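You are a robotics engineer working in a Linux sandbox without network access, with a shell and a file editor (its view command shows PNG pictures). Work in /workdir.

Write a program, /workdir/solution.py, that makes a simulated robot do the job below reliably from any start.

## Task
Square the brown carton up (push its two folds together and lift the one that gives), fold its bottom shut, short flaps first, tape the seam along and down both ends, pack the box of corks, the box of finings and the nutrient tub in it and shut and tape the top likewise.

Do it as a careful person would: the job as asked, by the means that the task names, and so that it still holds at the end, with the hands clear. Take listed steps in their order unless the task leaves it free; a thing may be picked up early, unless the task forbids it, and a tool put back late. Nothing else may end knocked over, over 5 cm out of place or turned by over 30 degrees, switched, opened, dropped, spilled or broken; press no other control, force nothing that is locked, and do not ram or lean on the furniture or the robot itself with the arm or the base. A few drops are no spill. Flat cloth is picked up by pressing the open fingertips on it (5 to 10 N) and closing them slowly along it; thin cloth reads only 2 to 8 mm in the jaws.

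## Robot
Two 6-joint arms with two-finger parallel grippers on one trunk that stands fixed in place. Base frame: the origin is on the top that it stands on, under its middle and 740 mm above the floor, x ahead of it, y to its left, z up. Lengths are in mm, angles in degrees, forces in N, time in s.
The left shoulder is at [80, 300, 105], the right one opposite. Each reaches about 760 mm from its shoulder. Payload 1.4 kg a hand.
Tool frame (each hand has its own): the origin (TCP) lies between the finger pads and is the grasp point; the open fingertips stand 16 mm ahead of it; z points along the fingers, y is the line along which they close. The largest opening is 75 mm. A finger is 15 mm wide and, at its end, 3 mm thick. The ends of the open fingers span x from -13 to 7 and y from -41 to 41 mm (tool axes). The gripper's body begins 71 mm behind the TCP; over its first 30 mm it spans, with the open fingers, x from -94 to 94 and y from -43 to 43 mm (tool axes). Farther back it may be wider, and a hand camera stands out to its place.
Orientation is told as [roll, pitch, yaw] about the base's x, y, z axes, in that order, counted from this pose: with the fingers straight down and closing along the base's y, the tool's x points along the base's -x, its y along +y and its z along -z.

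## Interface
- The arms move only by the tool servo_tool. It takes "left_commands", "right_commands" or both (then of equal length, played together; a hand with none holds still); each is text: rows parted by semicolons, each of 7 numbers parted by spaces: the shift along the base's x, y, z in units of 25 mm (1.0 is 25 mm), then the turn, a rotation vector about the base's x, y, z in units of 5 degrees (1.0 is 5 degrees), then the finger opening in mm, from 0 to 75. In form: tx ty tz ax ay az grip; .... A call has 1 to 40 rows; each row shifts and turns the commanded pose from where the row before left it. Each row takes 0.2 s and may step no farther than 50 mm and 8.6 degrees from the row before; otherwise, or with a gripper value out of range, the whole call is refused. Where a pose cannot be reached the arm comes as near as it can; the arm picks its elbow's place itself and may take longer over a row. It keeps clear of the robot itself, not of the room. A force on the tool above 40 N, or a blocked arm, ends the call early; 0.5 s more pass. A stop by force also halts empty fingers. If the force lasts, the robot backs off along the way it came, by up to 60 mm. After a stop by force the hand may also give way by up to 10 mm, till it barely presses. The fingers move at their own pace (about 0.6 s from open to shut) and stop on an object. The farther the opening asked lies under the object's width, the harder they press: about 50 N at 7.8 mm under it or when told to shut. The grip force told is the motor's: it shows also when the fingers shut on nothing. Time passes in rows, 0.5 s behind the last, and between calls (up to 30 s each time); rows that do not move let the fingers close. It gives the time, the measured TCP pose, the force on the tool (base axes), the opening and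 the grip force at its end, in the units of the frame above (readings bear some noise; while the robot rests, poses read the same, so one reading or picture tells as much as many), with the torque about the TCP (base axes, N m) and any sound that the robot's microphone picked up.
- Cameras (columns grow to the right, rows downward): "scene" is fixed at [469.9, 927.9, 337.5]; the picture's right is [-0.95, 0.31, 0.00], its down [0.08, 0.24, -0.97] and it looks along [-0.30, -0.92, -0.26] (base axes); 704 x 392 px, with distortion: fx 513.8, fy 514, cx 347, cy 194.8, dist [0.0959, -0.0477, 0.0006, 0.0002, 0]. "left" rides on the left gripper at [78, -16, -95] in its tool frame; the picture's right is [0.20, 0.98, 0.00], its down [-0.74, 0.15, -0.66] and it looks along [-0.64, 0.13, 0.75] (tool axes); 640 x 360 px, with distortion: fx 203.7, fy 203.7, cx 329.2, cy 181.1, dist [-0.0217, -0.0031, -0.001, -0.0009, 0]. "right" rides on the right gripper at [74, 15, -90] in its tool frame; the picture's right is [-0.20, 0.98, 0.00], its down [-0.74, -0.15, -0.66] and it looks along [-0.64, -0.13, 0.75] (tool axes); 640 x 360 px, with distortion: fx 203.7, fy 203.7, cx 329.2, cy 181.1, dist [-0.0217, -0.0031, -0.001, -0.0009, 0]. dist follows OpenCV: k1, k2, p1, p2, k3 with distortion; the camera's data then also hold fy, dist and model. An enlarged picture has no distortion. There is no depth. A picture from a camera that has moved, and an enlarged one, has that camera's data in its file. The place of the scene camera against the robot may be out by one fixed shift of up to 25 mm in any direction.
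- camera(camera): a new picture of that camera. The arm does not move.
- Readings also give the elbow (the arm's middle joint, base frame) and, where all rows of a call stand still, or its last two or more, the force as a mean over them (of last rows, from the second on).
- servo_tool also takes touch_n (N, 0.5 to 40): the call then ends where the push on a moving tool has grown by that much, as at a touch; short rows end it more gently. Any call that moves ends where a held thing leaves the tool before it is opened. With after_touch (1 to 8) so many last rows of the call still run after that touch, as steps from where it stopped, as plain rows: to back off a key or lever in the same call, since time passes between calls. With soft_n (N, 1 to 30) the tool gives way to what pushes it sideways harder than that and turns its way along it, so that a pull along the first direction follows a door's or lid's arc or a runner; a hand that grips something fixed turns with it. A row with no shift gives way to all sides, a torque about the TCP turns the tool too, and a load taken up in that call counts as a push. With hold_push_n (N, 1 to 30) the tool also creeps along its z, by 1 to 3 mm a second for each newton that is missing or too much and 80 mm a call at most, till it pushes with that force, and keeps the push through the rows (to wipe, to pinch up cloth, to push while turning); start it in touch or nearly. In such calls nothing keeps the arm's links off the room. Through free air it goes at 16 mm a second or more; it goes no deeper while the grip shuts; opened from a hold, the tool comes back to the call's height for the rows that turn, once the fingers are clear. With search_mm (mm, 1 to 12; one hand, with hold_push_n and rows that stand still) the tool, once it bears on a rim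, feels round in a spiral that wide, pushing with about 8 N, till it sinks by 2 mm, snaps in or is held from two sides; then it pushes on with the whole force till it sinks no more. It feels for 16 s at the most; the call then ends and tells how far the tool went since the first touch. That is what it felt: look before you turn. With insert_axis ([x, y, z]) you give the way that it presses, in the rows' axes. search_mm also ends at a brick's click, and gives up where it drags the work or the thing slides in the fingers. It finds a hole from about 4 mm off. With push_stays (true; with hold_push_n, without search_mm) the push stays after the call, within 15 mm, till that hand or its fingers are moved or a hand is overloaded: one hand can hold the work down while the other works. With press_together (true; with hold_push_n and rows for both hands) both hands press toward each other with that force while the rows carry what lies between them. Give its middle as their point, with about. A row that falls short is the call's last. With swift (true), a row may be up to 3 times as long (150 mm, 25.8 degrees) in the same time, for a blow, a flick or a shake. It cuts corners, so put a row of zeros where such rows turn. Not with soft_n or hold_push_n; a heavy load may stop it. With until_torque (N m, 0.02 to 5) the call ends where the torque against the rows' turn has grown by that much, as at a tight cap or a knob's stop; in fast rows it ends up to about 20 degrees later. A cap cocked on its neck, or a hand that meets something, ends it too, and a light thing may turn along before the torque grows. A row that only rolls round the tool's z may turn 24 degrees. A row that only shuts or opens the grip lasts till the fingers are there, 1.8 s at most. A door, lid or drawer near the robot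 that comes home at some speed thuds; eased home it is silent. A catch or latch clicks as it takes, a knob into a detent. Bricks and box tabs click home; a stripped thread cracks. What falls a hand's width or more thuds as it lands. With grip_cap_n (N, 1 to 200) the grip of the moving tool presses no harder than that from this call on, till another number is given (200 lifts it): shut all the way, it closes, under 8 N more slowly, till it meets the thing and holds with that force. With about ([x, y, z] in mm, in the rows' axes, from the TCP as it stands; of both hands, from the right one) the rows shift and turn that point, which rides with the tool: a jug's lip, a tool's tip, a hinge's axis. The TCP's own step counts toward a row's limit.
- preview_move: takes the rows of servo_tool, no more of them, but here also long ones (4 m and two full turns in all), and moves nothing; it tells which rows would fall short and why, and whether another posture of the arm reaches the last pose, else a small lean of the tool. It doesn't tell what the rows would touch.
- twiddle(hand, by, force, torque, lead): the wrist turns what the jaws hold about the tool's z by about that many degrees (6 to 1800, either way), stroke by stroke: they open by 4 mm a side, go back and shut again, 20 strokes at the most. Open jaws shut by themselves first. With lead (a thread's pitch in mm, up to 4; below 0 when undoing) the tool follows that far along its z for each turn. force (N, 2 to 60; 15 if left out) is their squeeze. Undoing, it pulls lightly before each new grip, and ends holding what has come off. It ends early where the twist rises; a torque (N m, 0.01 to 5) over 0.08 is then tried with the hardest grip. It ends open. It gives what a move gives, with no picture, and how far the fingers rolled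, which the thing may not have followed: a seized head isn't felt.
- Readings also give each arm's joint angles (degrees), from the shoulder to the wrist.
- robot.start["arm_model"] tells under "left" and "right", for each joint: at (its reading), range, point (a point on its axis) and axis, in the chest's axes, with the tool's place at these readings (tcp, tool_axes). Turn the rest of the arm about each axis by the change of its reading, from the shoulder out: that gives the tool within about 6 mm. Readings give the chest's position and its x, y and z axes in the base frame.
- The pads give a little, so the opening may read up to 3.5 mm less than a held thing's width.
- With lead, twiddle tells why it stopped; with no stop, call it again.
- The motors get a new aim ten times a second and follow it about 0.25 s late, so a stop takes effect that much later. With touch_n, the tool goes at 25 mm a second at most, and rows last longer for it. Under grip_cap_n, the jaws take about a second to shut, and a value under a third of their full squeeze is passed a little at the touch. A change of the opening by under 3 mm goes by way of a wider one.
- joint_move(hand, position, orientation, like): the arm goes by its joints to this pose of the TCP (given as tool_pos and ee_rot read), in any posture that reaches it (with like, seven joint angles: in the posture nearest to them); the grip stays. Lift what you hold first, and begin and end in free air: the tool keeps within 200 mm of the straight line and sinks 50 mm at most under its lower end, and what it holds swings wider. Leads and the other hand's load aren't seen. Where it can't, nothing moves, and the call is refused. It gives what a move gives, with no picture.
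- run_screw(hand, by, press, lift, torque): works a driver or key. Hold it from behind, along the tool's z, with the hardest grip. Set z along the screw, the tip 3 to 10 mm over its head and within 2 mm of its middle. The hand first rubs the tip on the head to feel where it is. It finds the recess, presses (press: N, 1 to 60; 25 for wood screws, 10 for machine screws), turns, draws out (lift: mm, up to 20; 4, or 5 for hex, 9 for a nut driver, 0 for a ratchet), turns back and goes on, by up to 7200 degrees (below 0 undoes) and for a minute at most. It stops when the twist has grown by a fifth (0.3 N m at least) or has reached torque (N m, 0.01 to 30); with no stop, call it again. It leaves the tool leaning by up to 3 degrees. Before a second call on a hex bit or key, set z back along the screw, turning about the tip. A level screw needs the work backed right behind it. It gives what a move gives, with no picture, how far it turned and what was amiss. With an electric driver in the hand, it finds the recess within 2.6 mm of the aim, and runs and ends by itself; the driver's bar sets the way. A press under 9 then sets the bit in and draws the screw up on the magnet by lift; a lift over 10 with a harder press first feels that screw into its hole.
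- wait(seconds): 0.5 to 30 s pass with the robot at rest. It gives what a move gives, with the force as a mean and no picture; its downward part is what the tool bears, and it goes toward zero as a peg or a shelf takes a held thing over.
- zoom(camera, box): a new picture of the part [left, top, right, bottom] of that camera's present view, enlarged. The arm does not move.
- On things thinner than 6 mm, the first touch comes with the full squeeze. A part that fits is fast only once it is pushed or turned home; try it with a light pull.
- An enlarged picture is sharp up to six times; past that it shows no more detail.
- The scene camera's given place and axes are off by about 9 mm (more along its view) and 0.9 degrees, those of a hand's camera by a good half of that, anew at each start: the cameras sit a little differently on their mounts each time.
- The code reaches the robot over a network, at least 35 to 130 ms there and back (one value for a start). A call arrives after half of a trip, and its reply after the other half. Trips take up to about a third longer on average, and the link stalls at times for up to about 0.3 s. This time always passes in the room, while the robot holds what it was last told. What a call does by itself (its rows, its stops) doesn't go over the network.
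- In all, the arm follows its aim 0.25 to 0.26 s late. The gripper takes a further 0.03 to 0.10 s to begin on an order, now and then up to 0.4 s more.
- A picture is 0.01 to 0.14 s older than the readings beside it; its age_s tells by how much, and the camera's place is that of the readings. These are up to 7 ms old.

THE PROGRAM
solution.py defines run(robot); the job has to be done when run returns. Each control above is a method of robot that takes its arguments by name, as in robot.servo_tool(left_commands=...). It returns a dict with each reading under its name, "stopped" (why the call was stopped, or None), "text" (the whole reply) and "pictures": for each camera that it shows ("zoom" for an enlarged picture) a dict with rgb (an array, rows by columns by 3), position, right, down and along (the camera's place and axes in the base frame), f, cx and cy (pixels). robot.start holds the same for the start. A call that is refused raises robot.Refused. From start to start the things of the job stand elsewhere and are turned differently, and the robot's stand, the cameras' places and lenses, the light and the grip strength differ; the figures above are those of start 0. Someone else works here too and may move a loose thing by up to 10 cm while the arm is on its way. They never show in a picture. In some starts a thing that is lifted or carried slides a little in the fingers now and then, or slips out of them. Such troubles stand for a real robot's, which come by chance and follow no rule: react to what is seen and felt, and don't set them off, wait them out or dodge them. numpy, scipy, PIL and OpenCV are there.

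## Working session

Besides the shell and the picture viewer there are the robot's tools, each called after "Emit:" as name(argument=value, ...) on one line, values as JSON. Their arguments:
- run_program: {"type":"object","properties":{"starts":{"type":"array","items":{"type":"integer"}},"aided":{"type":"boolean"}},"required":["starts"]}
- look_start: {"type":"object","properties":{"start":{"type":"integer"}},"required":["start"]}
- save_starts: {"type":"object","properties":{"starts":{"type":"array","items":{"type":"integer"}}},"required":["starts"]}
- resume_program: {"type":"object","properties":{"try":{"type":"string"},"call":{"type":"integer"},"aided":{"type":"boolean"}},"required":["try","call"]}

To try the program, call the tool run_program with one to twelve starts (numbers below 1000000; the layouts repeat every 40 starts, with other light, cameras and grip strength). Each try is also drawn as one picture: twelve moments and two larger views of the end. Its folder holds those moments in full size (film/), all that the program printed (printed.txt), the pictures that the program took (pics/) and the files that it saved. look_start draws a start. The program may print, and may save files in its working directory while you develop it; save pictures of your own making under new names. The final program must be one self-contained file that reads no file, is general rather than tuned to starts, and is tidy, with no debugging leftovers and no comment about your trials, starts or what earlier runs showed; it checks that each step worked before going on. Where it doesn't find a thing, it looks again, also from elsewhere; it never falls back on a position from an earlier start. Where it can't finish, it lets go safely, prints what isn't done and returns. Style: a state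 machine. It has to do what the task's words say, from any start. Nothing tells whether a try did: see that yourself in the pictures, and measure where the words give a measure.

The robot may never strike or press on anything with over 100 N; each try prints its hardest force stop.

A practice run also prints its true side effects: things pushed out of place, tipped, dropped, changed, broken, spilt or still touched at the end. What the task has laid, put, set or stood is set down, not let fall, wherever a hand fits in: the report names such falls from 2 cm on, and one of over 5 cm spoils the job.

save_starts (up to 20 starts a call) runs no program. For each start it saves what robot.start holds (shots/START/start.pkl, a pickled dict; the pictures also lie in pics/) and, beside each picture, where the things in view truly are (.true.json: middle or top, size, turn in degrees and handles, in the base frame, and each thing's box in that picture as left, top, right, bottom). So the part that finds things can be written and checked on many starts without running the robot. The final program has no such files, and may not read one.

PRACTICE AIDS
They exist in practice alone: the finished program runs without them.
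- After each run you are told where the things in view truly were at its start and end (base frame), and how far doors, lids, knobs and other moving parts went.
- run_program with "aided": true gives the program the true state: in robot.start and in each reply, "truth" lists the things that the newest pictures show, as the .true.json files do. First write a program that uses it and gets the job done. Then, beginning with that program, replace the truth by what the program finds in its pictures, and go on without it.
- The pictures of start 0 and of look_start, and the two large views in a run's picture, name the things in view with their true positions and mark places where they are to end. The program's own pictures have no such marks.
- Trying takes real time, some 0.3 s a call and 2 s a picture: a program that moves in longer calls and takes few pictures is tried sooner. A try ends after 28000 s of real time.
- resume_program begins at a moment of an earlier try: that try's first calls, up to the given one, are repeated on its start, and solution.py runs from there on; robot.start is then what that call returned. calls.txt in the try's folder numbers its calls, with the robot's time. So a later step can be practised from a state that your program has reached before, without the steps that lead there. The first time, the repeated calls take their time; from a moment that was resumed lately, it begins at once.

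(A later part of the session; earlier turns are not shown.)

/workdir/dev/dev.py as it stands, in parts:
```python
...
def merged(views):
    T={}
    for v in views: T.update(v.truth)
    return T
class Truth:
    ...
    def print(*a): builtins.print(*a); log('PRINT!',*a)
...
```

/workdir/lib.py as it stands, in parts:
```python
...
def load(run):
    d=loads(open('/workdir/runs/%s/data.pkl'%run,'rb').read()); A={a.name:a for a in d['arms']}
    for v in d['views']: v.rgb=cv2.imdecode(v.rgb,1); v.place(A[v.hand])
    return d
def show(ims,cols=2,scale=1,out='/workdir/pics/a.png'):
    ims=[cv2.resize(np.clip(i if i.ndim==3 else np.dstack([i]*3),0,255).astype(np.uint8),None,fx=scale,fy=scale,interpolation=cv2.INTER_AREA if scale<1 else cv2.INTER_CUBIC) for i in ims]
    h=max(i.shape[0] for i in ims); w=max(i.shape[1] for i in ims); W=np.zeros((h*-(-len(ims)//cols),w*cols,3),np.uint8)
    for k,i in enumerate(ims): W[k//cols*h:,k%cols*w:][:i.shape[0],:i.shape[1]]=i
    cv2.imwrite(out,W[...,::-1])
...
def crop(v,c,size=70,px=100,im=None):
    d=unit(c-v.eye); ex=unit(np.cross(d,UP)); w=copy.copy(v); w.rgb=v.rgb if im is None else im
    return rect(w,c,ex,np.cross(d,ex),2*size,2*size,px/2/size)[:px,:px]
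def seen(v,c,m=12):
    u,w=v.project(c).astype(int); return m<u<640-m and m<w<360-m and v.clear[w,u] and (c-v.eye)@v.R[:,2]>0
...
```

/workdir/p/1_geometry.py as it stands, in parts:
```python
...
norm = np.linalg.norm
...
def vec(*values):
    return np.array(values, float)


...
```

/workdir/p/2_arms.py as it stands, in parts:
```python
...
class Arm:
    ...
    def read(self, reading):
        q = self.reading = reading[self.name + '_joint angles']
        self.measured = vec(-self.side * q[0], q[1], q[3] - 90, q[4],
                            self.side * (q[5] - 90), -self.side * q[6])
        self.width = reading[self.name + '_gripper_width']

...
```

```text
truly, at the start (base frame, mm): brown carton middle [342.0, 143.0, 14.0], turned 89.0 degrees; box of corks middle [136.0, -65.0, 33.0], turned 75.0 degrees; brown carton inside top [387.0, 143.0, 91.0], turned 89.0 degrees; box of finings middle [345.0, -98.0, 40.0], turned -74.0 degrees; nutrient tub middle [465.0, -60.0, 44.0], turned 5.0 degrees; brown carton back bottom flap middle [433.0, 292.0, 23.0], turned to 0.0 degrees (shut 90.0, open 0.0); brown carton back wall middle [344.0, 293.0, 23.0], turned to 178.0 degrees (shut 90.0, open 0.0); brown carton right bottom flap middle [430.0, 327.0, 16.0], turned to -0.0 degrees (shut 90.0, open 0.0); brown carton right wall middle [345.0, 328.0, 16.0], turned to 2.0 degrees (shut 90.0, open 0.0); packing board middle [323.0, 219.0, 6.0], turned 89.0 degrees; brown carton back top flap middle [255.0, 294.0, 23.0], turned to 0.0 degrees (shut 90.0, open 0.0); brown carton right top flap middle [260.0, 329.0, 16.0], turned to -0.0 degrees (shut 90.0, open 0.0); brown carton front bottom flap middle [431.0, 142.0, 14.0], turned to 0.0 degrees (shut 90.0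, open 0.0); brown carton left bottom flap middle [427.0, 107.0, 20.0], turned to 0.0 degrees (shut 90.0, open 0.0); brown carton left wall middle [342.0, 108.0, 20.0], turned to 2.0 degrees (shut 90.0, open 0.0); brown carton left top flap middle [257.0, 109.0, 20.0], turned to 0.0 degrees (shut 90.0, open 0.0)
truly, at the end (base frame, mm): brown carton middle [300.0, 133.0, 64.0], turned 13.0 degrees; packing board middle [323.0, 219.0, 6.0], turned 89.0 degrees; brown carton front top flap middle [309.0, 96.0, 115.0], turned to 90.2 degrees (shut 90.0, open 0.0); red tape gun middle [322.0, 532.0, 41.0], turned -175.0 degrees; brown carton right top flap middle [392.0, 75.0, 111.0], turned to 90.0 degrees (shut 90.0, open 0.0); brown carton front bottom flap middle [309.0, 96.0, 14.0], turned to 90.0 degrees (shut 90.0, open 0.0); brown carton right wall middle [429.0, 85.0, 64.0], turned to 88.0 degrees (shut 90.0, open 0.0); brown carton back top flap middle [331.0, 22.0, 115.0], turned to 90.3 degrees (shut 90.0, open 0.0); brown carton right bottom flap middle [392.0, 75.0, 17.0], turned to 89.7 degrees (shut 90.0, open 0.0); brown carton left wall middle [211.0, 33.0, 64.0], turned to 88.0 degrees (shut 90.0, open 0.0); brown carton back wall middle [340.0, -15.0, 64.0], turned to 92.0 degrees (shut 90.0, open 0.0); brown carton back bottom flap middle [331.0, 22.0, 14.0], turned to 90.0 degrees (shut 90.0, open 0.0)
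truly, parts that move: brown carton back bottom flap turns from 90 (shut) to 0 (open) degrees: 0 at the start, -1.5 to 90.3 on the way, 90 at the end; brown carton back wall turns from 90 (shut) to 0 (open) degrees: 178 at the start, 45 to 178 on the way, 92 at the end; brown carton right bottom flap turns from 90 (shut) to 0 (open) degrees: -0 at the start, -0 to 147.8 on the way, 89.7 at the end; brown carton right wall turns from 90 (shut) to 0 (open) degrees: 2 at the start, 2 to 135 on the way, 88 at the end; brown carton back top flap turns from 90 (shut) to 0 (open) degrees: 0 at the start, -1 to 90.3 on the way, 90.3 at the end; brown carton right top flap turns from 90 (shut) to 0 (open) degrees: -0 at the start, -0 to 148.7 on the way, 90 at the end; brown carton front bottom flap turns from 90 (shut) to 0 (open) degrees: 0 at the start, 0 to 90.5 on the way, 90 at the end; brown carton left bottom flap turns from 90 (shut) to 0 (open) degrees: 0 at the start, 0 to 147.8 on the way, 89.7 at the end
The job is done.

start 4008: the program ran to its end; ended at 1296 s after 650 calls; force stops 0; side effects: none; picture: runs/072_start4008/film.png
truly, at the start (base frame, mm): box of corks middle [221.0, -16.0, 37.0], turned 28.0 degrees; brown carton inside top [375.0, 154.0, 91.0], turned 87.0 degrees; box of finings middle [82.0, -17.0, 18.0], turned -84.0 degrees; nutrient tub middle [219.0, -147.0, 44.0], turned 99.0 degrees; brown carton back bottom flap middle [429.0, 301.0, 23.0], turned to 0.0 degrees (shut 90.0, open 0.0); brown carton back wall middle [340.0, 306.0, 23.0], turned to 178.0 degrees (shut 90.0, open 0.0); packing board middle [315.0, 233.0, 6.0], turned 87.0 degrees; brown carton back top flap middle [251.0, 312.0, 23.0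], turned to 0.0 degrees (shut 90.0, open 0.0); brown carton front bottom flap middle [420.0, 151.0, 14.0], turned to 0.0 degrees (shut 90.0, open 0.0); brown carton left bottom flap middle [414.0, 117.0, 20.0], turned to 0.0 degrees (shut 90.0, open 0.0); brown carton left wall middle [329.0, 122.0, 20.0], turned to 2.0 degrees (shut 90.0, open 0.0); brown carton front top flap middle [242.0, 162.0, 14.0], turned to 0.0 degrees (shut 90.0, open 0.0); brown carton left top flap middle [244.0, 127.0, 20.0], turned to 0.0 degrees (shut 90.0, open 0.0); red tape gun middle [331.0, 545.0, 41.0], turned -178.0 degrees
truly, at the end (base frame, mm): brown carton middle [301.0, 124.0, 64.0], turned 10.0 degrees; packing board middle [315.0, 233.0, 6.0], turned 87.0 degrees; brown carton front top flap middle [308.0, 86.0, 115.0], turned to 90.1 degrees (shut 90.0, open 0.0); red tape gun middle [328.0, 547.0, 41.0], turned -178.0 degrees; brown carton right top flap middle [391.0, 61.0, 110.0], turned to 91.3 degrees (shut 90.0, open 0.0); brown carton left top flap middle [245.0, 37.0, 111.0], turned to 90.0 degrees (shut 90.0, open 0.0); brown carton front bottom flap middle [308.0, 86.0, 14.0], turned to 90.0 degrees (shut 90.0, open 0.0); brown carton right wall middle [428.0, 69.0, 64.0], turned to 87.6 degrees (shut 90.0, open 0.0); brown carton back top flap middle [328.0, 11.0, 115.0], turned to 90.3 degrees (shut 90.0, open 0.0); brown carton back wall middle [335.0, -26.0, 64.0], turned to 92.4 degrees (shut 90.0, open 0.0); brown carton left wall middle [208.0, 29.0, 64.0], turned to 87.6 degrees (shut 90.0, open 0.0)
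truly, parts that move: brown carton back bottom flap turns from 90 (shut) to 0 (open) degrees: 0 at the start, -1.6 to 90.3 on the way, 90 at the end; brown carton back wall turns from 90 (shut) to 0 (open) degrees: 178 at the start, 45 to 178 on the way, 92.4 at the end; brown carton back top flap turns from 90 (shut) to 0 (open) degrees: 0 at the start, -0.8 to 90.3 on the way, 90.3 at the end; brown carton front bottom flap turns from 90 (shut) to 0 (open) degrees: 0 at the start, 0 to 90.4 on the way, 90 at the end; brown carton left bottom flap turns from 90 (shut) to 0 (open) degrees: 0 at the start, 0 to 147.8 on the way, 89.7 at the end; brown carton left wall turns from 90 (shut) to 0 (open) degrees: 2 at the start, 2 to 135 on the way, 87.6 at the end; brown carton front top flap turns from 90 (shut) to 0 (open) degrees: 0 at the start, -0.5 to 90.5 on the way, 90.1 at the end; brown carton left top flap turns from 90 (shut) to 0 (open) degrees: 0 at the start, -1.4 to 115.8 on the way, 90 at the end
The job is done.

start 4012: the program ran to its end; ended at 1246 s after 615 calls; force stops 0; side effects: none; picture: runs/072_start4012/film.png
truly, at the start (base frame, mm): brown carton middle [355.0, 131.0, 14.0], turned 92.0 degrees; box of corks middle [228.0, -151.0, 37.0], turned 61.0 degrees; brown carton inside top [400.0, 132.0, 91.0], turned 92.0 degrees; box of finings middle [461.0, -101.0, 40.0], turned 75.0 degrees; nutrient tub middle [460.0, -21.0, 44.0], turned -88.0 degrees; brown carton back bottom flap middle [440.0, 283.0, 23.0], turned to 0.0 degrees (shut 90.0, open 0.0); brown carton back wall middle [351.0, 280.0, 23.0], turned to 178.0 degrees (shut 90.0, open 0.0); brown carton right bottom flap middle [435.0,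 318.0, 16.0], turned to -0.0 degrees (shut 90.0, open 0.0); packing board middle [333.0, 205.0, 6.0], turned 92.0 degrees; brown carton back top flap middle [262.0, 278.0, 23.0], turned to 0.0 degrees (shut 90.0, open 0.0); brown carton front bottom flap middle [444.0, 133.0, 14.0], turned to 0.0 degrees (shut 90.0, open 0.0); brown carton left bottom flap middle [441.0, 98.0, 20.0], turned to 0.0 degrees (shut 90.0, open 0.0); brown carton left wall middle [356.0, 95.0, 20.0], turned to 2.0 degrees (shut 90.0, open 0.0); brown carton front top flap middle [267.0, 128.0, 14.0], turned to 0.0 degrees (shut 90.0, open 0.0); red tape gun middle [320.0, 518.0, 41.0], turned -173.0 degrees; brown carton left top flap middle [272.0, 93.0, 20.0], turned to 0.0 degrees (shut 90.0, open 0.0)
truly, at the end (base frame, mm): brown carton middle [300.0, 127.0, 64.0], turned 10.0 degrees; packing board middle [333.0, 205.0, 6.0], turned 92.0 degrees; brown carton front top flap middle [307.0, 89.0, 115.0], turned to 90.1 degrees (shut 90.0, open 0.0); red tape gun middle [320.0, 519.0, 41.0], turned -174.0 degrees; brown carton right top flap middle [390.0, 64.0, 111.0], turned to 90.4 degrees (shut 90.0, open 0.0); brown carton left top flap middle [245.0, 40.0, 111.0], turned to 90.0 degrees (shut 90.0, open 0.0); brown carton right wall middle [428.0, 72.0, 64.0], turned to 87.4 degrees (shut 90.0, open 0.0); brown carton back top flap middle [328.0, 14.0, 115.0], turned to 90.3 degrees (shut 90.0, open 0.0); brown carton back wall middle [335.0, -23.0, 64.0], turned to 92.6 degrees (shut 90.0, open 0.0); brown carton right bottom flap middle [390.0, 64.0, 17.0], turned to 89.7 degrees (shut 90.0, open 0.0); brown carton left wall middle [207.0, 31.0, 64.0], turned to 87.4 degrees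 (shut 90.0, open 0.0); brown carton back bottom flap middle [328.0, 14.0, 14.0], turned to 90.0 degrees (shut 90.0, open 0.0)
truly, parts that move: brown carton back bottom flap turns from 90 (shut) to 0 (open) degrees: 0 at the start, -1.6 to 90.4 on the way, 90 at the end; brown carton back wall turns from 90 (shut) to 0 (open) degrees: 178 at the start, 45 to 178 on the way, 92.6 at the end; brown carton right bottom flap turns from 90 (shut) to 0 (open) degrees: -0 at the start, -0 to 148.5 on the way, 89.7 at the end; brown carton back top flap turns from 90 (shut) to 0 (open) degrees: 0 at the start, -0.6 to 90.3 on the way, 90.3 at the end; brown carton front bottom flap turns from 90 (shut) to 0 (open) degrees: 0 at the start, 0 to 90.3 on the way, 90 at the end; brown carton left bottom flap turns from 90 (shut) to 0 (open) degrees: 0 at the start, 0 to 147.9 on the way, 89.7 at the end; brown carton left wall turns from 90 (shut) to 0 (open) degrees: 2 at the start, 2 to 135 on the way, 87.4 at the end; brown carton front top flap turns from 90 (shut) to 0 (open) degrees: 0 at the start, -0.1 to 90.4 on the way, 90.1 at the end
The job is done.

start 4015: the program ran to its end; ended at 1295 s after 667 calls; force stops 0; side effects: none; picture: runs/072_start4015/film.png
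truly, at the start (base frame, mm): brown carton middle [354.0, 86.0, 14.0], turned 89.0 degrees; box of corks middle [177.0, -31.0, 37.0], turned 95.0 degrees; brown carton inside top [399.0, 85.0, 91.0], turned 89.0 degrees; box of finings middle [291.0, -190.0, 40.0], turned -125.0 degrees; nutrient tub middle [183.0, -118.0, 44.0], turned -93.0 degrees; brown carton back wall middle [355.0, 236.0, 23.0], turned to 178.0 degrees (shut 90.0, open 0.0); brown carton back bottom flap middle [444.0, 235.0, 23.0], turned to 0.0 degrees (shut 90.0, open 0.0); brown carton back top flap middle [266.0, 236.0, 23.0], turned to 0.0 degrees (shut 90.0, open 0.0); packing board middle [335.0, 161.0, 6.0], turned 89.0 degrees; red tape gun middle [334.0, 474.0, 41.0], turned -176.0 degrees; brown carton front bottom flap middle [443.0, 85.0, 14.0], turned to 0.0 degrees (shut 90.0, open 0.0); brown carton left wall middle [354.0, 51.0, 20.0], turned to 2.0 degrees (shut 90.0, open 0.0); brown carton left bottom flap middle [439.0, 50.0, 20.0], turned to 0.0 degrees (shut 90.0, open 0.0); brown carton left top flap middle [269.0, 51.0, 20.0], turned to 0.0 degrees (shut 90.0, open 0.0)
truly, at the end (base frame, mm): brown carton middle [300.0, 129.0, 64.0], turned 9.0 degrees; red tape gun middle [329.0, 476.0, 41.0], turned -175.0 degrees; brown carton front top flap middle [306.0, 91.0, 115.0], turned to 90.2 degrees (shut 90.0, open 0.0); packing board middle [334.0, 161.0, 6.0], turned 89.0 degrees; brown carton right top flap middle [387.0, 63.0, 111.0], turned to 90.0 degrees (shut 90.0, open 0.0); brown carton left top flap middle [241.0, 43.0, 111.0], turned to 90.0 degrees (shut 90.0, open 0.0); brown carton front bottom flap middle [306.0, 91.0, 14.0], turned to 90.0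 degrees (shut 90.0, open 0.0); brown carton right wall middle [425.0, 70.0, 64.0], turned to 87.8 degrees (shut 90.0, open 0.0); brown carton back top flap middle [323.0, 15.0, 115.0], turned to 90.3 degrees (shut 90.0, open 0.0); brown carton back wall middle [329.0, -22.0, 64.0], turned to 92.2 degrees (shut 90.0, open 0.0); brown carton left wall middle [204.0, 36.0, 64.0], turned to 87.8 degrees (shut 90.0, open 0.0); brown carton back bottom flap middle [323.0, 15.0, 14.0], turned to 90.0 degrees (shut 90.0, open 0.0)
truly, parts that move: brown carton back wall turns from 90 (shut) to 0 (open) degrees: 178 at the start, 45 to 178 on the way, 92.2 at the end; brown carton back bottom flap turns from 90 (shut) to 0 (open) degrees: 0 at the start, -1.2 to 90.3 on the way, 90 at the end; brown carton back top flap turns from 90 (shut) to 0 (open) degrees: 0 at the start, -1.6 to 90.3 on the way, 90.3 at the end; brown carton front bottom flap turns from 90 (shut) to 0 (open) degrees: 0 at the start, -0.1 to 90.4 on the way, 90 at the end; brown carton left wall turns from 90 (shut) to 0 (open) degrees: 2 at the start, 2 to 135 on the way, 87.8 at the end; brown carton left bottom flap turns from 90 (shut) to 0 (open) degrees: 0 at the start, 0 to 148.5 on the way, 89.7 at the end; brown carton left top flap turns from 90 (shut) to 0 (open) degrees: 0 at the start, -1.4 to 114.9 on the way, 90 at the end; brown carton front top flap turns from 90 (shut) to 0 (open) degrees: 0 at the start, -0.4 to 90.4 on the way, 90.2 at the end
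take_gun: a move ended early (stopped in row 14 (left hand): the held thing left the tool; the commanded pose is now the measured one)
The job is done.

start 4017: the program ran to its end; ended at 1239 s after 624 calls; force stops 0; side effects: none; picture: runs/072_start4017/film.png
truly, at the start (base frame, mm): brown carton middle [334.0, 120.0, 14.0], turned 89.0 degrees; box of corks middle [179.0, -60.0, 37.0], turned -19.0 degrees; brown carton inside top [378.0, 119.0, 91.0], turned 89.0 degrees; box of finings middle [210.0, -172.0, 40.0], turned -86.0 degrees; nutrient tub middle [401.0, -148.0, 44.0], turned -68.0 degrees; brown carton back bottom flap middle [426.0, 268.0, 23.0], turned to 0.0 degrees (shut 90.0, open 0.0); brown carton back wall middle [337.0, 270.0, 23.0], turned to 178.0 degrees (shut 90.0, open 0.0); packing board middle [315.0, 196.0, 6.0], turned 89.0 degrees; brown carton back top flap middle [248.0, 272.0, 23.0], turned to 0.0 degrees (shut 90.0, open 0.0); brown carton front bottom flap middle [422.0, 118.0, 14.0], turned to 0.0 degrees (shut 90.0, open 0.0); brown carton left bottom flap middle [418.0, 83.0, 20.0], turned to 0.0 degrees (shut 90.0, open 0.0); brown carton left wall middle [333.0, 85.0, 20.0], turned to 2.0 degrees (shut 90.0, open 0.0); red tape gun middle [319.0, 508.0, 41.0], turned -176.0 degrees; brown carton front top flap middle [245.0, 122.0, 14.0], turned to 0.0 degrees (shut 90.0, open 0.0); brown carton left top flap middle [248.0, 87.0, 20.0], turned to 0.0 degrees (shut 90.0, open 0.0)
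truly, at the end (base frame, mm): brown carton middle [300.0, 129.0, 64.0], turned 11.0 degrees; packing board middle [315.0, 196.0, 6.0], turned 89.0 degrees; brown carton front top flap middle [308.0, 91.0, 115.0], turned to 90.2 degrees (shut 90.0, open 0.0); red tape gun middle [317.0, 511.0, 41.0], turned -177.0 degrees; brown carton right top flap middle [390.0, 67.0, 111.0], turned to 90.8 degrees (shut 90.0, open 0.0); brown carton left top flap middle [245.0, 41.0, 111.0], turned to 90.0 degrees (shut 90.0, open 0.0); brown carton right wall middle [427.0, 75.0, 64.0], turned to 88.4 degrees (shut 90.0, open 0.0); brown carton back top flap middle [326.0, 16.0, 115.0], turned to 90.3 degrees (shut 90.0, open 0.0); brown carton back wall middle [334.0, -21.0, 64.0], turned to 91.6 degrees (shut 90.0, open 0.0); brown carton left wall middle [207.0, 32.0, 64.0], turned to 88.4 degrees (shut 90.0, open 0.0); brown carton back bottom flap middle [326.0, 16.0, 14.0], turned to 90.0 degrees (shut 90.0, open 0.0)
truly, parts that move: brown carton back bottom flap turns from 90 (shut) to 0 (open) degrees: 0 at the start, -1.7 to 90.4 on the way, 90 at the end; brown carton back wall turns from 90 (shut) to 0 (open) degrees: 178 at the start, 45 to 178 on the way, 91.6 at the end; brown carton back top flap turns from 90 (shut) to 0 (open) degrees: 0 at the start, -0.5 to 90.3 on the way, 90.3 at the end; brown carton front bottom flap turns from 90 (shut) to 0 (open) degrees: 0 at the start, 0 to 90.4 on the way, 90 at the end; brown carton left bottom flap turns from 90 (shut) to 0 (open) degrees: 0 at the start, 0 to 148.2 on the way, 89.7 at the end; brown carton left wall turns from 90 (shut) to 0 (open) degrees: 2 at the start, 2 to 135 on the way, 88.4 at the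 end; brown carton front top flap turns from 90 (shut) to 0 (open) degrees: 0 at the start, 0 to 90.4 on the way, 90.2 at the end; brown carton left top flap turns from 90 (shut) to 0 (open) degrees: 0 at the start, -3.9 to 116.1 on the way, 90 at the end
The job is done.

start 4020: the program ran to its end; ended at 1819 s after 938 calls; force stops 0; side effects: none; picture: runs/072_start4020/film.png
truly, at the start (base frame, mm): brown carton middle [358.0, 138.0, 14.0], turned 90.0 degrees; box of corks middle [219.0, -157.0, 37.0], turned -14.0 degrees; brown carton inside top [403.0, 138.0, 91.0], turned 90.0 degrees; box of finings middle [367.0, -122.0, 40.0], turned -139.0 degrees; nutrient tub middle [476.0, -125.0, 44.0], turned -170.0 degrees; brown carton back wall middle [357.0, 288.0, 23.0], turned to 178.0 degrees (shut 90.0, open 0.0); brown carton back bottom flap middle [446.0, 288.0, 23.0], turned to 0.0 degrees (shut 90.0, open 0.0); packing board middle [338.0, 213.0, 6.0], turned 90.0 degrees; brown carton back top flap middle [269.0, 288.0, 23.0], turned to 0.0 degrees (shut 90.0, open 0.0); brown carton front bottom flap middle [447.0, 138.0, 14.0], turned to 0.0 degrees (shut 90.0, open 0.0); brown carton left wall middle [358.0, 103.0, 20.0], turned to 2.0 degrees (shut 90.0, open 0.0); brown carton left bottom flap middle [443.0, 103.0, 20.0], turned to 0.0 degrees (shut 90.0, open 0.0); brown carton front top flap middle [269.0, 138.0, 14.0], turned to 0.0 degrees (shut 90.0, open 0.0); brown carton left top flap middle [273.0, 103.0, 20.0], turned to 0.0 degrees (shut 90.0, open 0.0); red tape gun middle [333.0, 526.0, 41.0], turned -175.0 degrees
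truly, at the end (base frame, mm): brown carton middle [299.0, 125.0, 64.0], turned 10.0 degrees; brown carton back top flap middle [327.0, 5.0, 139.0], turned to 52.1 degrees (shut 90.0, open 0.0); brown carton back wall middle [332.0, -25.0, 64.0], turned to 92.4 degrees (shut 90.0, open 0.0); brown carton right top flap middle [388.0, 62.0, 109.0], turned to 93.4 degrees (shut 90.0, open 0.0); brown carton front top flap middle [305.0, 95.0, 138.0], turned to 52.9 degrees (shut 90.0, open 0.0); brown carton back bottom flap middle [325.0, 13.0, 14.0], turned to 90.0 degrees (shut 90.0, open 0.0); brown carton right wall middle [426.0, 70.0, 64.0], turned to 87.6 degrees (shut 90.0, open 0.0); brown carton left wall middle [205.0, 31.0, 64.0], turned to 87.6 degrees (shut 90.0, open 0.0); packing board middle [337.0, 213.0, 6.0], turned 90.0 degrees; red tape gun middle [501.0, 170.0, 45.0], turned 159.0 degrees
truly, parts that move: brown carton back wall turns from 90 (shut) to 0 (open) degrees: 178 at the start, 45 to 178 on the way, 92.4 at the end; brown carton back bottom flap turns from 90 (shut) to 0 (open) degrees: 0 at the start, -1.4 to 90.3 on the way, 90 at the end; brown carton back top flap turns from 90 (shut) to 0 (open) degrees: 0 at the start, -1.2 to 90.3 on the way, 52.1 at the end; brown carton front bottom flap turns from 90 (shut) to 0 (open) degrees: 0 at the start, 0 to 90.4 on the way, 90 at the end; brown carton left wall turns from 90 (shut) to 0 (open) degrees: 2 at the start, 2 to 135 on the way, 87.6 at the end; brown carton left bottom flap turns from 90 (shut) to 0 (open) degrees: 0 at the start, 0 to 148.6 on the way, 89.7 at the end; brown carton front top flap turns from 90 (shut) to 0 (open) degrees: 0 at the start, -0.1 to 90.7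 on the way, 52.9 at the end; brown carton left top flap turns from 90 (shut) to 0 (open) degrees: 0 at the start, -1.7 to 117 on the way, 88.7 at the end
take_gun: a move ended early (stopped in row 16 (left hand): the held thing left the tool; the commanded pose is now the measured one)
seek_gun: the tape gun is not to be seen
seek_all: the tape gun is not to be seen
seek_all: the tape gun is not to be seen
seek_all: the tape gun is not to be seen
seek_all: the tape gun is not to be seen
seek_all: the tape gun is not to be seen
STOPPED at recover

start 4027: the program ran to its end; ended at 1330 s after 675 calls; force stops 0; side effects: none; picture: runs/072_start4027/film.png
truly, at the start (base frame, mm): brown carton middle [304.0, -32.0, 14.0], turned 74.0 degrees; box of corks middle [175.0, -182.0, 37.0], turned -99.0 degrees; brown carton inside top [346.0, -45.0, 91.0], turned 74.0 degrees; box of finings middle [264.0, -317.0, 40.0], turned 128.0 degrees; nutrient tub middle [433.0, -301.0, 44.0], turned 147.0 degrees; red tape gun middle [330.0, 347.0, 41.0], turned -176.0 degrees; brown carton right wall middle [356.0, 146.0, 16.0], turned to 2.0 degrees (shut 90.0, open 0.0); brown carton right top flap middle [274.0, 169.0, 16.0], turned to -0.0 degrees (shut 90.0, open 0.0); brown carton right bottom flap middle [437.0, 122.0, 16.0], turned to -0.0 degrees (shut 90.0, open 0.0); brown carton back wall middle [346.0, 112.0, 23.0], turned to 178.0 degrees (shut 90.0, open 0.0); brown carton back top flap middle [260.0, 137.0, 23.0], turned to 0.0 degrees (shut 90.0, open 0.0); brown carton back bottom flap middle [431.0, 87.0, 23.0], turned to 0.0 degrees (shut 90.0, open 0.0); brown carton left bottom flap middle [375.0, -90.0, 20.0], turned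 to 0.0 degrees (shut 90.0, open 0.0); brown carton front bottom flap middle [389.0, -57.0, 14.0], turned to 0.0 degrees (shut 90.0, open 0.0); brown carton left wall middle [294.0, -66.0, 20.0], turned to 2.0 degrees (shut 90.0, open 0.0); packing board middle [329.0, 35.0, 6.0], turned 89.0 degrees
truly, at the end (base frame, mm): brown carton middle [297.0, 127.0, 64.0], turned 11.0 degrees; red tape gun middle [327.0, 347.0, 41.0], turned -175.0 degrees; brown carton front top flap middle [304.0, 89.0, 115.0], turned to 90.2 degrees (shut 90.0, open 0.0); brown carton right top flap middle [387.0, 64.0, 111.0], turned to 90.0 degrees (shut 90.0, open 0.0); brown carton left top flap middle [242.0, 40.0, 111.0], turned to 90.0 degrees (shut 90.0, open 0.0); brown carton right wall middle [424.0, 72.0, 64.0], turned to 87.6 degrees (shut 90.0, open 0.0); brown carton back top flap middle [324.0, 14.0, 115.0], turned to 90.3 degrees (shut 90.0, open 0.0); brown carton back wall middle [331.0, -23.0, 64.0], turned to 92.4 degrees (shut 90.0, open 0.0); brown carton left wall middle [204.0, 31.0, 64.0], turned to 87.6 degrees (shut 90.0, open 0.0); packing board middle [328.0, 35.0, 6.0], turned 89.0 degrees
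truly, parts that move: brown carton right wall turns from 90 (shut) to 0 (open) degrees: 2 at the start, 2 to 135 on the way, 87.6 at the end; brown carton right top flap turns from 90 (shut) to 0 (open) degrees: -0 at the start, -0 to 148.8 on the way, 90 at the end; brown carton right bottom flap turns from 90 (shut) to 0 (open) degrees: -0 at the start, -0 to 146.8 on the way, 89.7 at the end; brown carton back wall turns from 90 (shut) to 0 (open) degrees: 178 at the start, 45 to 178 on the way, 92.4 at the end; brown carton back top flap turns from 90 (shut) to 0 (open) degrees: 0 at the start, -1.8 to 90.3 on the way, 90.3 at the end; brown carton back bottom flap turns from 90 (shut) to 0 (open) degrees: 0 at the start, -1.4 to 90.3 on the way, 90 at the end; brown carton left bottom flap turns from 90 (shut) to 0 (open) degrees: 0 at the start, 0 to 147.9 on the way, 89.7 at the end; brown carton front bottom flap turns from 90 (shut) to 0 (open) degrees: 0 at the start, 0 to 90.4 on the way, 90 at the end
The job is done.

start 4028: the program ran to its end; ended at 1382 s after 702 calls; force stops 0; side effects: none; picture: runs/072_start4028/film.png
truly, at the start (base frame, mm): brown carton middle [345.0, 141.0, 14.0], turned 89.0 degrees; box of corks middle [137.0, -61.0, 33.0], turned -103.0 degrees; brown carton inside top [390.0, 140.0, 91.0], turned 89.0 degrees; box of finings middle [253.0, -18.0, 40.0], turned 164.0 degrees; nutrient tub middle [450.0, -23.0, 44.0], turned -5.0 degrees; brown carton back bottom flap middle [437.0, 289.0, 23.0], turned to 0.0 degrees (shut 90.0, open 0.0); brown carton back wall middle [348.0, 291.0, 23.0], turned to 178.0 degrees (shut 90.0, open 0.0); brown carton right bottom flap middle [434.0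, 324.0, 16.0], turned to -0.0 degrees (shut 90.0, open 0.0); brown carton right wall middle [349.0, 326.0, 16.0], turned to 2.0 degrees (shut 90.0, open 0.0); packing board middle [327.0, 216.0, 6.0], turned 89.0 degrees; brown carton back top flap middle [259.0, 292.0, 23.0], turned to 0.0 degrees (shut 90.0, open 0.0); brown carton right top flap middle [264.0, 327.0, 16.0], turned to -0.0 degrees (shut 90.0, open 0.0); brown carton front bottom flap middle [434.0, 139.0, 14.0], turned to 0.0 degrees (shut 90.0, open 0.0); brown carton left bottom flap middle [429.0, 104.0, 20.0], turned to 0.0 degrees (shut 90.0, open 0.0); brown carton left wall middle [345.0, 106.0, 20.0], turned to 2.0 degrees (shut 90.0, open 0.0); brown carton front top flap middle [256.0, 142.0, 14.0], turned to 0.0 degrees (shut 90.0, open 0.0)
truly, at the end (base frame, mm): brown carton middle [298.0, 130.0, 64.0], turned 11.0 degrees; packing board middle [326.0, 217.0, 6.0], turned 89.0 degrees; brown carton front top flap middle [305.0, 92.0, 115.0], turned to 90.2 degrees (shut 90.0, open 0.0); red tape gun middle [328.0, 530.0, 41.0], turned -176.0 degrees; brown carton right top flap middle [388.0, 68.0, 111.0], turned to 90.0 degrees (shut 90.0, open 0.0); brown carton left top flap middle [243.0, 42.0, 111.0], turned to 90.0 degrees (shut 90.0, open 0.0); brown carton front bottom flap middle [305.0, 92.0, 14.0], turned to 90.0 degrees (shut 90.0, open 0.0); brown carton right wall middle [425.0, 77.0, 64.0], turned to 87.6 degrees (shut 90.0, open 0.0); brown carton back top flap middle [326.0, 18.0, 115.0], turned to 90.3 degrees (shut 90.0, open 0.0); brown carton back wall middle [333.0, -20.0, 64.0], turned to 92.4 degrees (shut 90.0, open 0.0); brown carton left wall middle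 [206.0, 34.0, 64.0], turned to 87.6 degrees (shut 90.0, open 0.0)
truly, parts that move: brown carton back bottom flap turns from 90 (shut) to 0 (open) degrees: 0 at the start, -1.4 to 90.3 on the way, 90 at the end; brown carton back wall turns from 90 (shut) to 0 (open) degrees: 178 at the start, 45 to 178 on the way, 92.4 at the end; brown carton right bottom flap turns from 90 (shut) to 0 (open) degrees: -0 at the start, -0 to 148.3 on the way, 89.7 at the end; brown carton right wall turns from 90 (shut) to 0 (open) degrees: 2 at the start, 2 to 135 on the way, 87.6 at the end; brown carton back top flap turns from 90 (shut) to 0 (open) degrees: 0 at the start, -1.3 to 90.3 on the way, 90.3 at the end; brown carton right top flap turns from 90 (shut) to 0 (open) degrees: -0 at the start, -0 to 147.3 on the way, 90 at the end; brown carton front bottom flap turns from 90 (shut) to 0 (open) degrees: 0 at the start, 0 to 90.4 on the way, 90 at the end; brown carton left bottom flap turns from 90 (shut) to 0 (open) degrees: 0 at the start, 0 to 147.9 on the way, 89.7 at the end
take_gun: the tape gun is not to be seen
seek_gun: a move ended early (stopped in row 1 (left hand): the held thing left the tool; the commanded pose is now the measured one)
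The job is done.

start 4034: the program ran to its end; ended at 1313 s after 654 calls; force stops 0; side effects: none; picture: runs/072_start4034/film.png
truly, at the start (base frame, mm): brown carton middle [358.0, 85.0, 14.0], turned 90.0 degrees; box of corks middle [225.0, -70.0, 37.0], turned -8.0 degrees; brown carton inside top [402.0, 85.0, 91.0], turned 90.0 degrees; box of finings middle [288.0, -183.0, 40.0], turned 44.0 degrees; nutrient tub middle [448.0, -125.0, 44.0], turned -95.0 degrees; brown carton right wall middle [359.0, 270.0, 16.0], turned to 2.0 degrees (shut 90.0, open 0.0); brown carton right bottom flap middle [444.0, 270.0, 16.0], turned to -0.0 degrees (shut 90.0, open 0.0); brown carton back wall middle [359.0, 235.0, 23.0], turned to 178.0 degrees (shut 90.0, open 0.0); brown carton back bottom flap middle [448.0, 234.0, 23.0], turned to 0.0 degrees (shut 90.0, open 0.0); brown carton right top flap middle [274.0, 271.0, 16.0], turned to -0.0 degrees (shut 90.0, open 0.0); brown carton back top flap middle [270.0, 236.0, 23.0], turned to 0.0 degrees (shut 90.0, open 0.0); packing board middle [295.0, 195.0, 6.0], turned 89.0 degrees; brown carton front bottom flap middle [447.0, 85.0, 14.0], turned to 0.0 degrees (shut 90.0, open 0.0); red tape gun middle [298.0, 508.0, 41.0], turned -176.0 degrees; brown carton left wall middle [358.0, 50.0, 20.0], turned to 2.0 degrees (shut 90.0, open 0.0); brown carton left bottom flap middle [443.0, 49.0, 20.0], turned to 0.0 degrees (shut 90.0, open 0.0)
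truly, at the end (base frame, mm): brown carton middle [296.0, 135.0, 64.0], turned 13.0 degrees; brown carton inside top [314.0, 60.0, 20.0], turned 13.0 degrees; brown carton front top flap middle [305.0, 98.0, 115.0], turned to 90.2 degrees (shut 90.0, open 0.0); packing board middle [294.0, 195.0, 6.0], turned 89.0 degrees; red tape gun middle [294.0, 510.0, 41.0], turned -176.0 degrees; brown carton right top flap middle [388.0, 77.0, 110.0], turned to 91.7 degrees (shut 90.0, open 0.0); brown carton front bottom flap middle [305.0, 98.0, 14.0], turned to 90.0 degrees (shut 90.0, open 0.0); brown carton right wall middle [425.0, 87.0, 64.0], turned to 87.9 degrees (shut 90.0, open 0.0); brown carton back top flap middle [328.0, 24.0, 115.0], turned to 90.3 degrees (shut 90.0, open 0.0); brown carton right bottom flap middle [388.0, 77.0, 17.0], turned to 89.7 degrees (shut 90.0, open 0.0); brown carton left wall middle [208.0, 35.0, 64.0], turned to 87.9 degrees (shut 90.0, open 0.0); brown carton back wall middle [337.0, -13.0, 64.0], turned to 92.1 degrees (shut 90.0, open 0.0); brown carton back bottom flap middle [328.0, 24.0, 14.0], turned to 90.0 degrees (shut 90.0, open 0.0)
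truly, parts that move: brown carton right wall turns from 90 (shut) to 0 (open) degrees: 2 at the start, 2 to 135 on the way, 87.9 at the end; brown carton right bottom flap turns from 90 (shut) to 0 (open) degrees: -0 at the start, -0 to 147.1 on the way, 89.7 at the end; brown carton back wall turns from 90 (shut) to 0 (open) degrees: 178 at the start, 45 to 178 on the way, 92.1 at the end; brown carton back bottom flap turns from 90 (shut) to 0 (open) degrees: 0 at the start, -1 to 90.3 on the way, 90 at the end; brown carton right top flap turns from 90 (shut) to 0 (open) degrees: -0 at the start, -0 to 152.7 on the way, 91.7 at the end; brown carton back top flap turns from 90 (shut) to 0 (open) degrees: 0 at the start, -1.8 to 90.3 on the way, 90.3 at the end; brown carton front bottom flap turns from 90 (shut) to 0 (open) degrees: 0 at the start, -0.6 to 90.4 on the way, 90 at the end; brown carton left wall turns from 90 (shut) to 0 (open) degrees: 2 at the start, 2 to 135 on the way, 87.9 at the end
The job is done.
```

```bash
cd /workdir; sed -n '/    def measure_gun/,/    def check_carton/p' p/5_job.py; grep -n "^GUN_\|^TAPE_ROLL" -A1 p/4_sight.py | cut -c1-200; for s in 4020 4015 4028; do n=$(grep -n "PRINT! take_gun" runs/072_start$s/log.txt | cut -d: -f1); sed -n "$((n-8)),$((n+8))p" runs/072_start$s/log.txt | sed 's/|.*C(/C(/; s/:[0-9]\{4\}//' | cut -c1-130; grep "find_gun" runs/072_start$s/log.txt | cut -c1-100; echo; done
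```

```text
    def measure_gun(self):
        """The gun may slide in the fingers, so the place of its roller is taken from a picture."""
        origin, R = self.gun_in_hand = fit_held_gun(self.body.pictures(self.left), self.left)
        self.left.contact = origin + R @ GUN_ROLLER

    def fetch_gun(self):
        body, arm = self.body, self.left
        gun = self.reach_for(arm, GUN, Goal(self.gun(*GUN_GRASP), tool(self.gun.yaw + 180, 90), 56), (110, 45))
        body.go(left=Goal(grip=0))
        if abs(arm.width - GUN_HANDLE) > 6:
            raise Trouble('the tape gun is not in the fingers')
        arm.mass, arm.mass_centre, arm.held = GUN_MASS, vec(50, 0, 0), GUN_BALLS
        self.gun_in_hand = (gun.centre - arm.p) @ arm.R, arm.R.T @ gun.R
        del body.obstacles[GUN]
        body.go(left=arm.above(Goal(arm.p, arm.R), 100), step=15)
        self.measure_gun()

    def lay_gun(self):
        body, arm = self.body, self.left
        R = self.gun_place.R @ self.gun_in_hand[1].T
        goal = Goal(self.gun_place.origin - R @ self.gun_in_hand[0], R)
        body.move(arm, arm.above(goal, 80))
        body.go(left=arm.above(goal, 25), step=12)
        body.settle(arm)
        body.go(left=goal, step=8, hold=1)
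        arm.let_go()
        body.go(left=goal)
        body.go(left=Goal(grip=56))
        self.note_gun(self.gun_place)
        body.go(left=arm.above(goal, 100))

    def shift_gun(self):
        self.fetch_gun()
        self.lay_gun()
        self.locate_gun()
        return self.make_room

    # ---- Choosing the next step from what the carton looks like ----

    def check_carton(self):
8:GUN_HEIGHT = BOARD_TOP + 29
9-CORKS, FININGS, TUB = 'box of corks', 'box of finings', 'nutrient tub'
--
11:GUN_GRASP, GUN_ROLLER = vec(-42, -17, -9), vec(142.5, -48.5, 0)     # in the gun's frame
12:TAPE_ROLL = vec(37, 8, 0), ((37, 24), (54.5, 24), (54.5, -24))
13-ITEMS = {CORKS: vec(92, 48, 50), FININGS: vec(75, 36, 55), TUB: vec(50, 50, 64)}
    # refit_item 0.58 d(1 -1 0) s0.60 0s
  556 reach_for L(367 547 18) e(0 -1 -2) r(0 0 0) w55.9 C(319 48 64) y9  
  557 fetch_gun L(367 547 19) e(0 -1 -1) r(0 0 0) w21.9 C(319 48 64) y9  
  558 fetch_gun L(371 551 118) e(3 3 -2) r(1 0 0) w21.9 C(319 48 64) y10  
    # fit_held_gun 185 30 -10 s0.84 0s
   >> stopped in row 16 (left hand): the held thing left the tool; the commanded pose is now the measured one
  564 take_stock:451 R(379 51 121) e(6 -6 -4) r(-1 -1 -1) w74.8 F(0 0 -13) f(3 0 13) C(319 48 64) y10  
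  564 take_gun L(291 256 235) e(14 -1 13) r(0 -4 0) w0.0 C(319 48 64) y10  
PRINT! take_gun: a move ended early (stopped in row 16 (left hand): the held thing left the tool; the commanded pose is now the me
== 565 seek_gun t=1179 real 1893 359MB
  567 free_hand L(345 223 416) e(0 -1 2) r(0 0 0) w0.0 C(319 49 64) y10  
  568 free_hand L(307 322 210) e(1 2 0) r(0 0 0) w75.0 C(319 49 64) y10  
  569 inspect L(374 432 183) e(-1 -1 -1) r(0 0 0) w75.0 C(318 49 64) y10  
  572 inspect L(317 541 158) e(0 1 0) r(0 0 0) w75.0 C(318 49 64) y10  
  575 inspect L(248 510 203) e(0 4 -2) r(1 0 0) w75.0 C(318 49 64) y10  
  578 roam L(348 398 195) e(-2 0 -1) r(0 0 0) w75.0 C(318 49 64) y10  
  581 roam L(330 379 311) e(0 1 1) r(0 0 0) w75.0 C(318 49 64) y10  
    # find_gun (337 527 41) y186.1 s0.54 0s

    # refit_item 0.62 d(0 0 0) s0.62 0s
  537 reach_for L(371 505 21) e(0 0 1) r(0 0 0) w55.7 C(321 49 64) y8  
  538 fetch_gun L(371 506 19) e(0 1 -1) r(0 0 0) w21.8 C(321 49 64) y8  
  539 fetch_gun L(376 509 118) e(4 4 -2) r(1 -1 0) w21.8 C(321 50 64) y8  
    # fit_held_gun 186 31 -10 s0.86 0s
   >> stopped in row 14 (left hand): the held thing left the tool; the commanded pose is now the measured one
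  545 take_stock:451 R(379 51 121) e(3 -6 -4) r(-1 0 0) w74.8 F(0 0 -13) f(3 -1 14) C(321 50 64) y8  
  545 take_gun L(279 261 213) e(13 0 8) r(0 -3 0) w0.0 C(321 50 64) y8  
PRINT! take_gun: a move ended early (stopped in row 14 (left hand): the held thing left the tool; the commanded pose is now the me
== 546 seek_gun t=1090 real 1770 373MB
  548 free_hand L(360 231 384) e(0 -1 1) r(0 0 0) w0.0 C(320 50 64) y8  
  549 free_hand L(307 323 210) e(0 3 0) r(0 0 0) w75.0 C(320 50 64) y8  
  550 inspect L(360 429 162) e(0 1 0) r(0 0 0) w75.0 C(320 50 64) y8  
  553 inspect L(310 521 160) e(0 2 0) r(0 0 0) w75.0 C(320 50 64) y8  
  556 inspect L(244 488 198) e(0 1 0) r(0 0 0) w75.0 C(320 51 64) y8  
    # find_gun (418 321 41) y180.4 s0.67 0s
== 559 check_shut t=1109 real 1808 373MB
    # find_gun (334 475 41) y185.5 s0.54 0s
    # find_gun (418 321 41) y180.4 s0.67 0s
    # find_gun (328 476 41) y186.0 s0.63 0s

== 527 take_gun t=1060 real 1689 350MB
  528 reach_for L(369 550 131) e(-1 0 1) r(0 0 0) w74.9 C(321 51 64) y10  
    # refit_item 0.62 d(-4 0 0) s0.61 0s
  531 reach_for L(363 549 65) e(-2 0 0) r(0 0 0) w55.9 C(320 51 64) y10  
    # refit_item 0.61 d(1 0 0) s0.61 0s
  534 reach_for L(364 550 19) e(-2 2 0) r(0 0 0) w55.9 C(320 51 64) y10  
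  535 fetch_gun L(365 551 19) e(0 2 -1) r(0 0 0) w21.9 C(320 51 64) y10  
  536 fetch_gun L(363 552 132) e(-3 3 12) r(2 0 0) w22.0 C(320 51 64) y10  
PRINT! take_gun: the tape gun is not to be seen
== 539 seek_gun t=1078 real 1726 350MB
   >> stopped in row 1 (left hand): the held thing left the tool; the commanded pose is now the measured one
  544 take_stock:451 R(378 54 120) e(3 -5 -5) r(-1 0 0) w74.5 F(0 0 -13) f(2 -1 12) C(320 51 64) y10  
  544 free_hand L(361 550 133) e(0 0 0) r(0 0 0) w0.0 C(320 51 64) y10  
PRINT! seek_gun: a move ended early (stopped in row 1 (left hand): the held thing left the tool; the commanded pose is now the mea
== 545 recover t=1084 real 1737 350MB
  547 free_hand L(361 550 133) e(0 0 0) r(0 0 0) w0.0 C(320 51 64) y10  
  548 free_hand L(308 320 211) e(1 0 1) r(0 0 0) w75.0 C(320 52 64) y10  
    # find_gun (329 528 41) y185.0 s0.59 0s
    # find_gun (333 545 41) y190.2 s0.68 0s
    # find_gun (328 528 41) y184.8 s0.64 0s
```

View /workdir/runs/072_start4020/film.png

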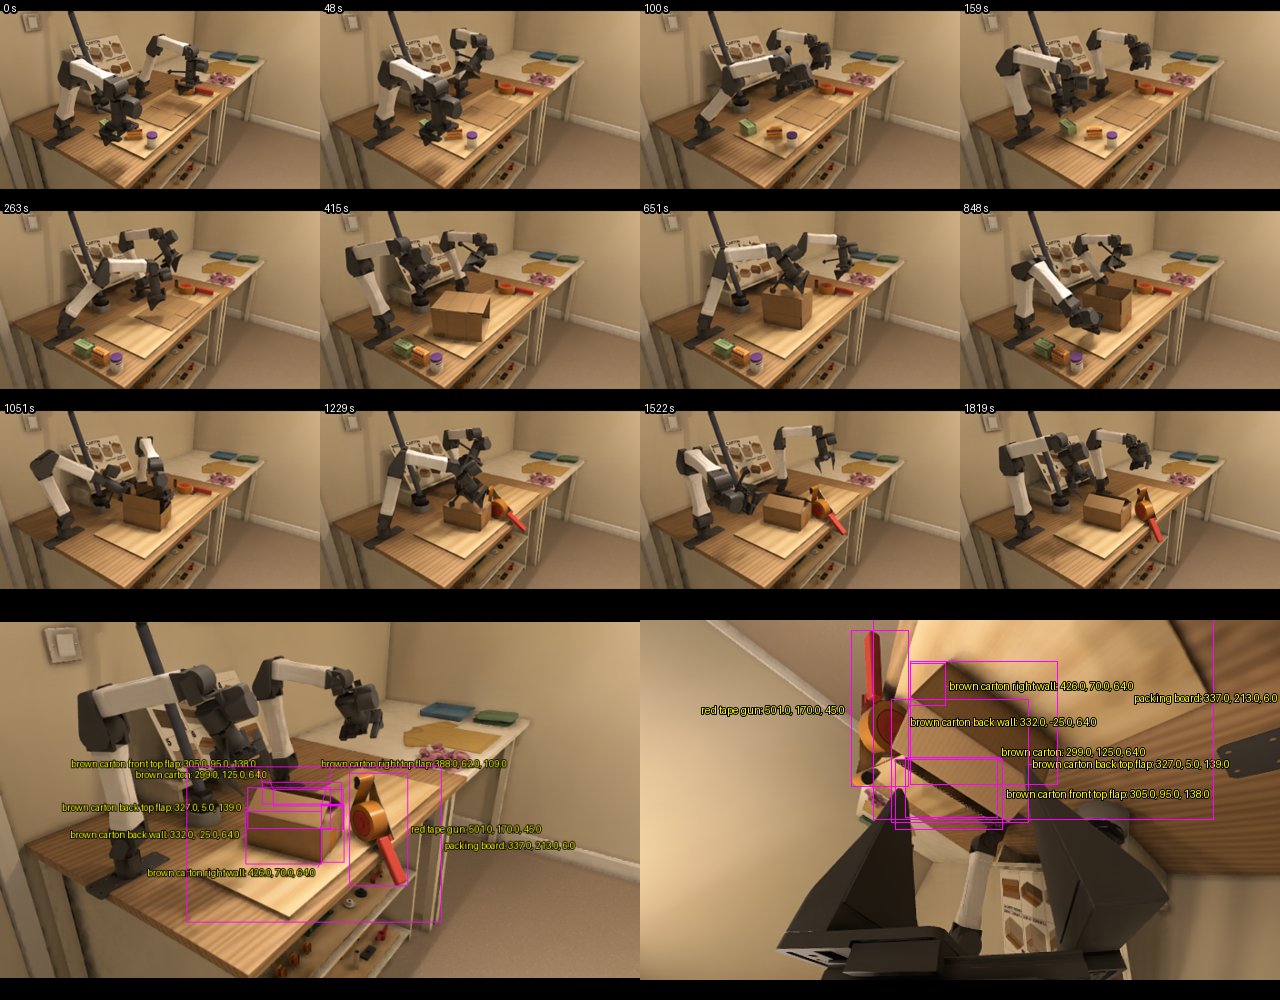

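```bash
cd /workdir && for f in runs/0[67]*/log.txt; do awk -v f=$(echo $f | grep -o '0[0-9]*_start[0-9]*') '/^== /{st=$3} /PRINT!.*(left hand\): the held|tape gun is not|has slid|gun does not seem)/{ if(!(p==substr($0,1,30))) print f, substr($0,8,60); p=substr($0,1,30); w=1} /# find_gun/{if(w) print "     ", $3,$4,$5,$6; w=0}' $f; done; ls runs | grep -c "^0[67]"; cat > t1.py <<'E'
exec(open('lib.py').read())
d=load('072_start4020'); V=[v for v in d['views'] if 565<v.n<720]; c=vec(490,170,60)
print(merged(V)['red tape gun'])
V=sorted([v for v in V if seen(v,c,40)],key=lambda v:norm(v.eye-c))
show([crop(v,c,190,300) for v in V[:16:2]],4)
E
OMP_NUM_THREADS=1 python3 t1.py
```

```text
061_start1054 take_gun: the tape gun does not seem to be where it was
      (301 477 41) y187.2
067_start3021 take_gun: the tape gun has slid toward the fingertips
      (329 498 41) y186.5
067_start3024 take_gun: the tape gun has slid toward the fingertips
      (321 509 41) y186.3
067_start3024 take_gun: a move ended early (stopped in row 15 (left hand):
      (452 321 41) y168.5
070_start3000 take_gun: the tape gun has slid toward the fingertips
      (307 521 41) y184.7
072_start4015 take_gun: a move ended early (stopped in row 14 (left hand):
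      (418 321 41) y180.4
072_start4020 take_gun: a move ended early (stopped in row 16 (left hand):
072_start4020 seek_gun: the tape gun is not to be seen
072_start4020 seek_all: the tape gun is not to be seen
072_start4028 take_gun: the tape gun is not to be seen
072_start4028 seek_gun: a move ended early (stopped in row 1 (left hand): 
      (333 545 41) y190.2
81
{'name': 'red tape gun', 'centre': [481.0, 177.0, 53.0], 'size': [307.0, 125.0, 58.0], 'yaw': 171.0, 'tilt': 90, 'foot_top_z': [-86.0, 192.0], 'handles': [[567.0, 163.0, 13.0]]}
```

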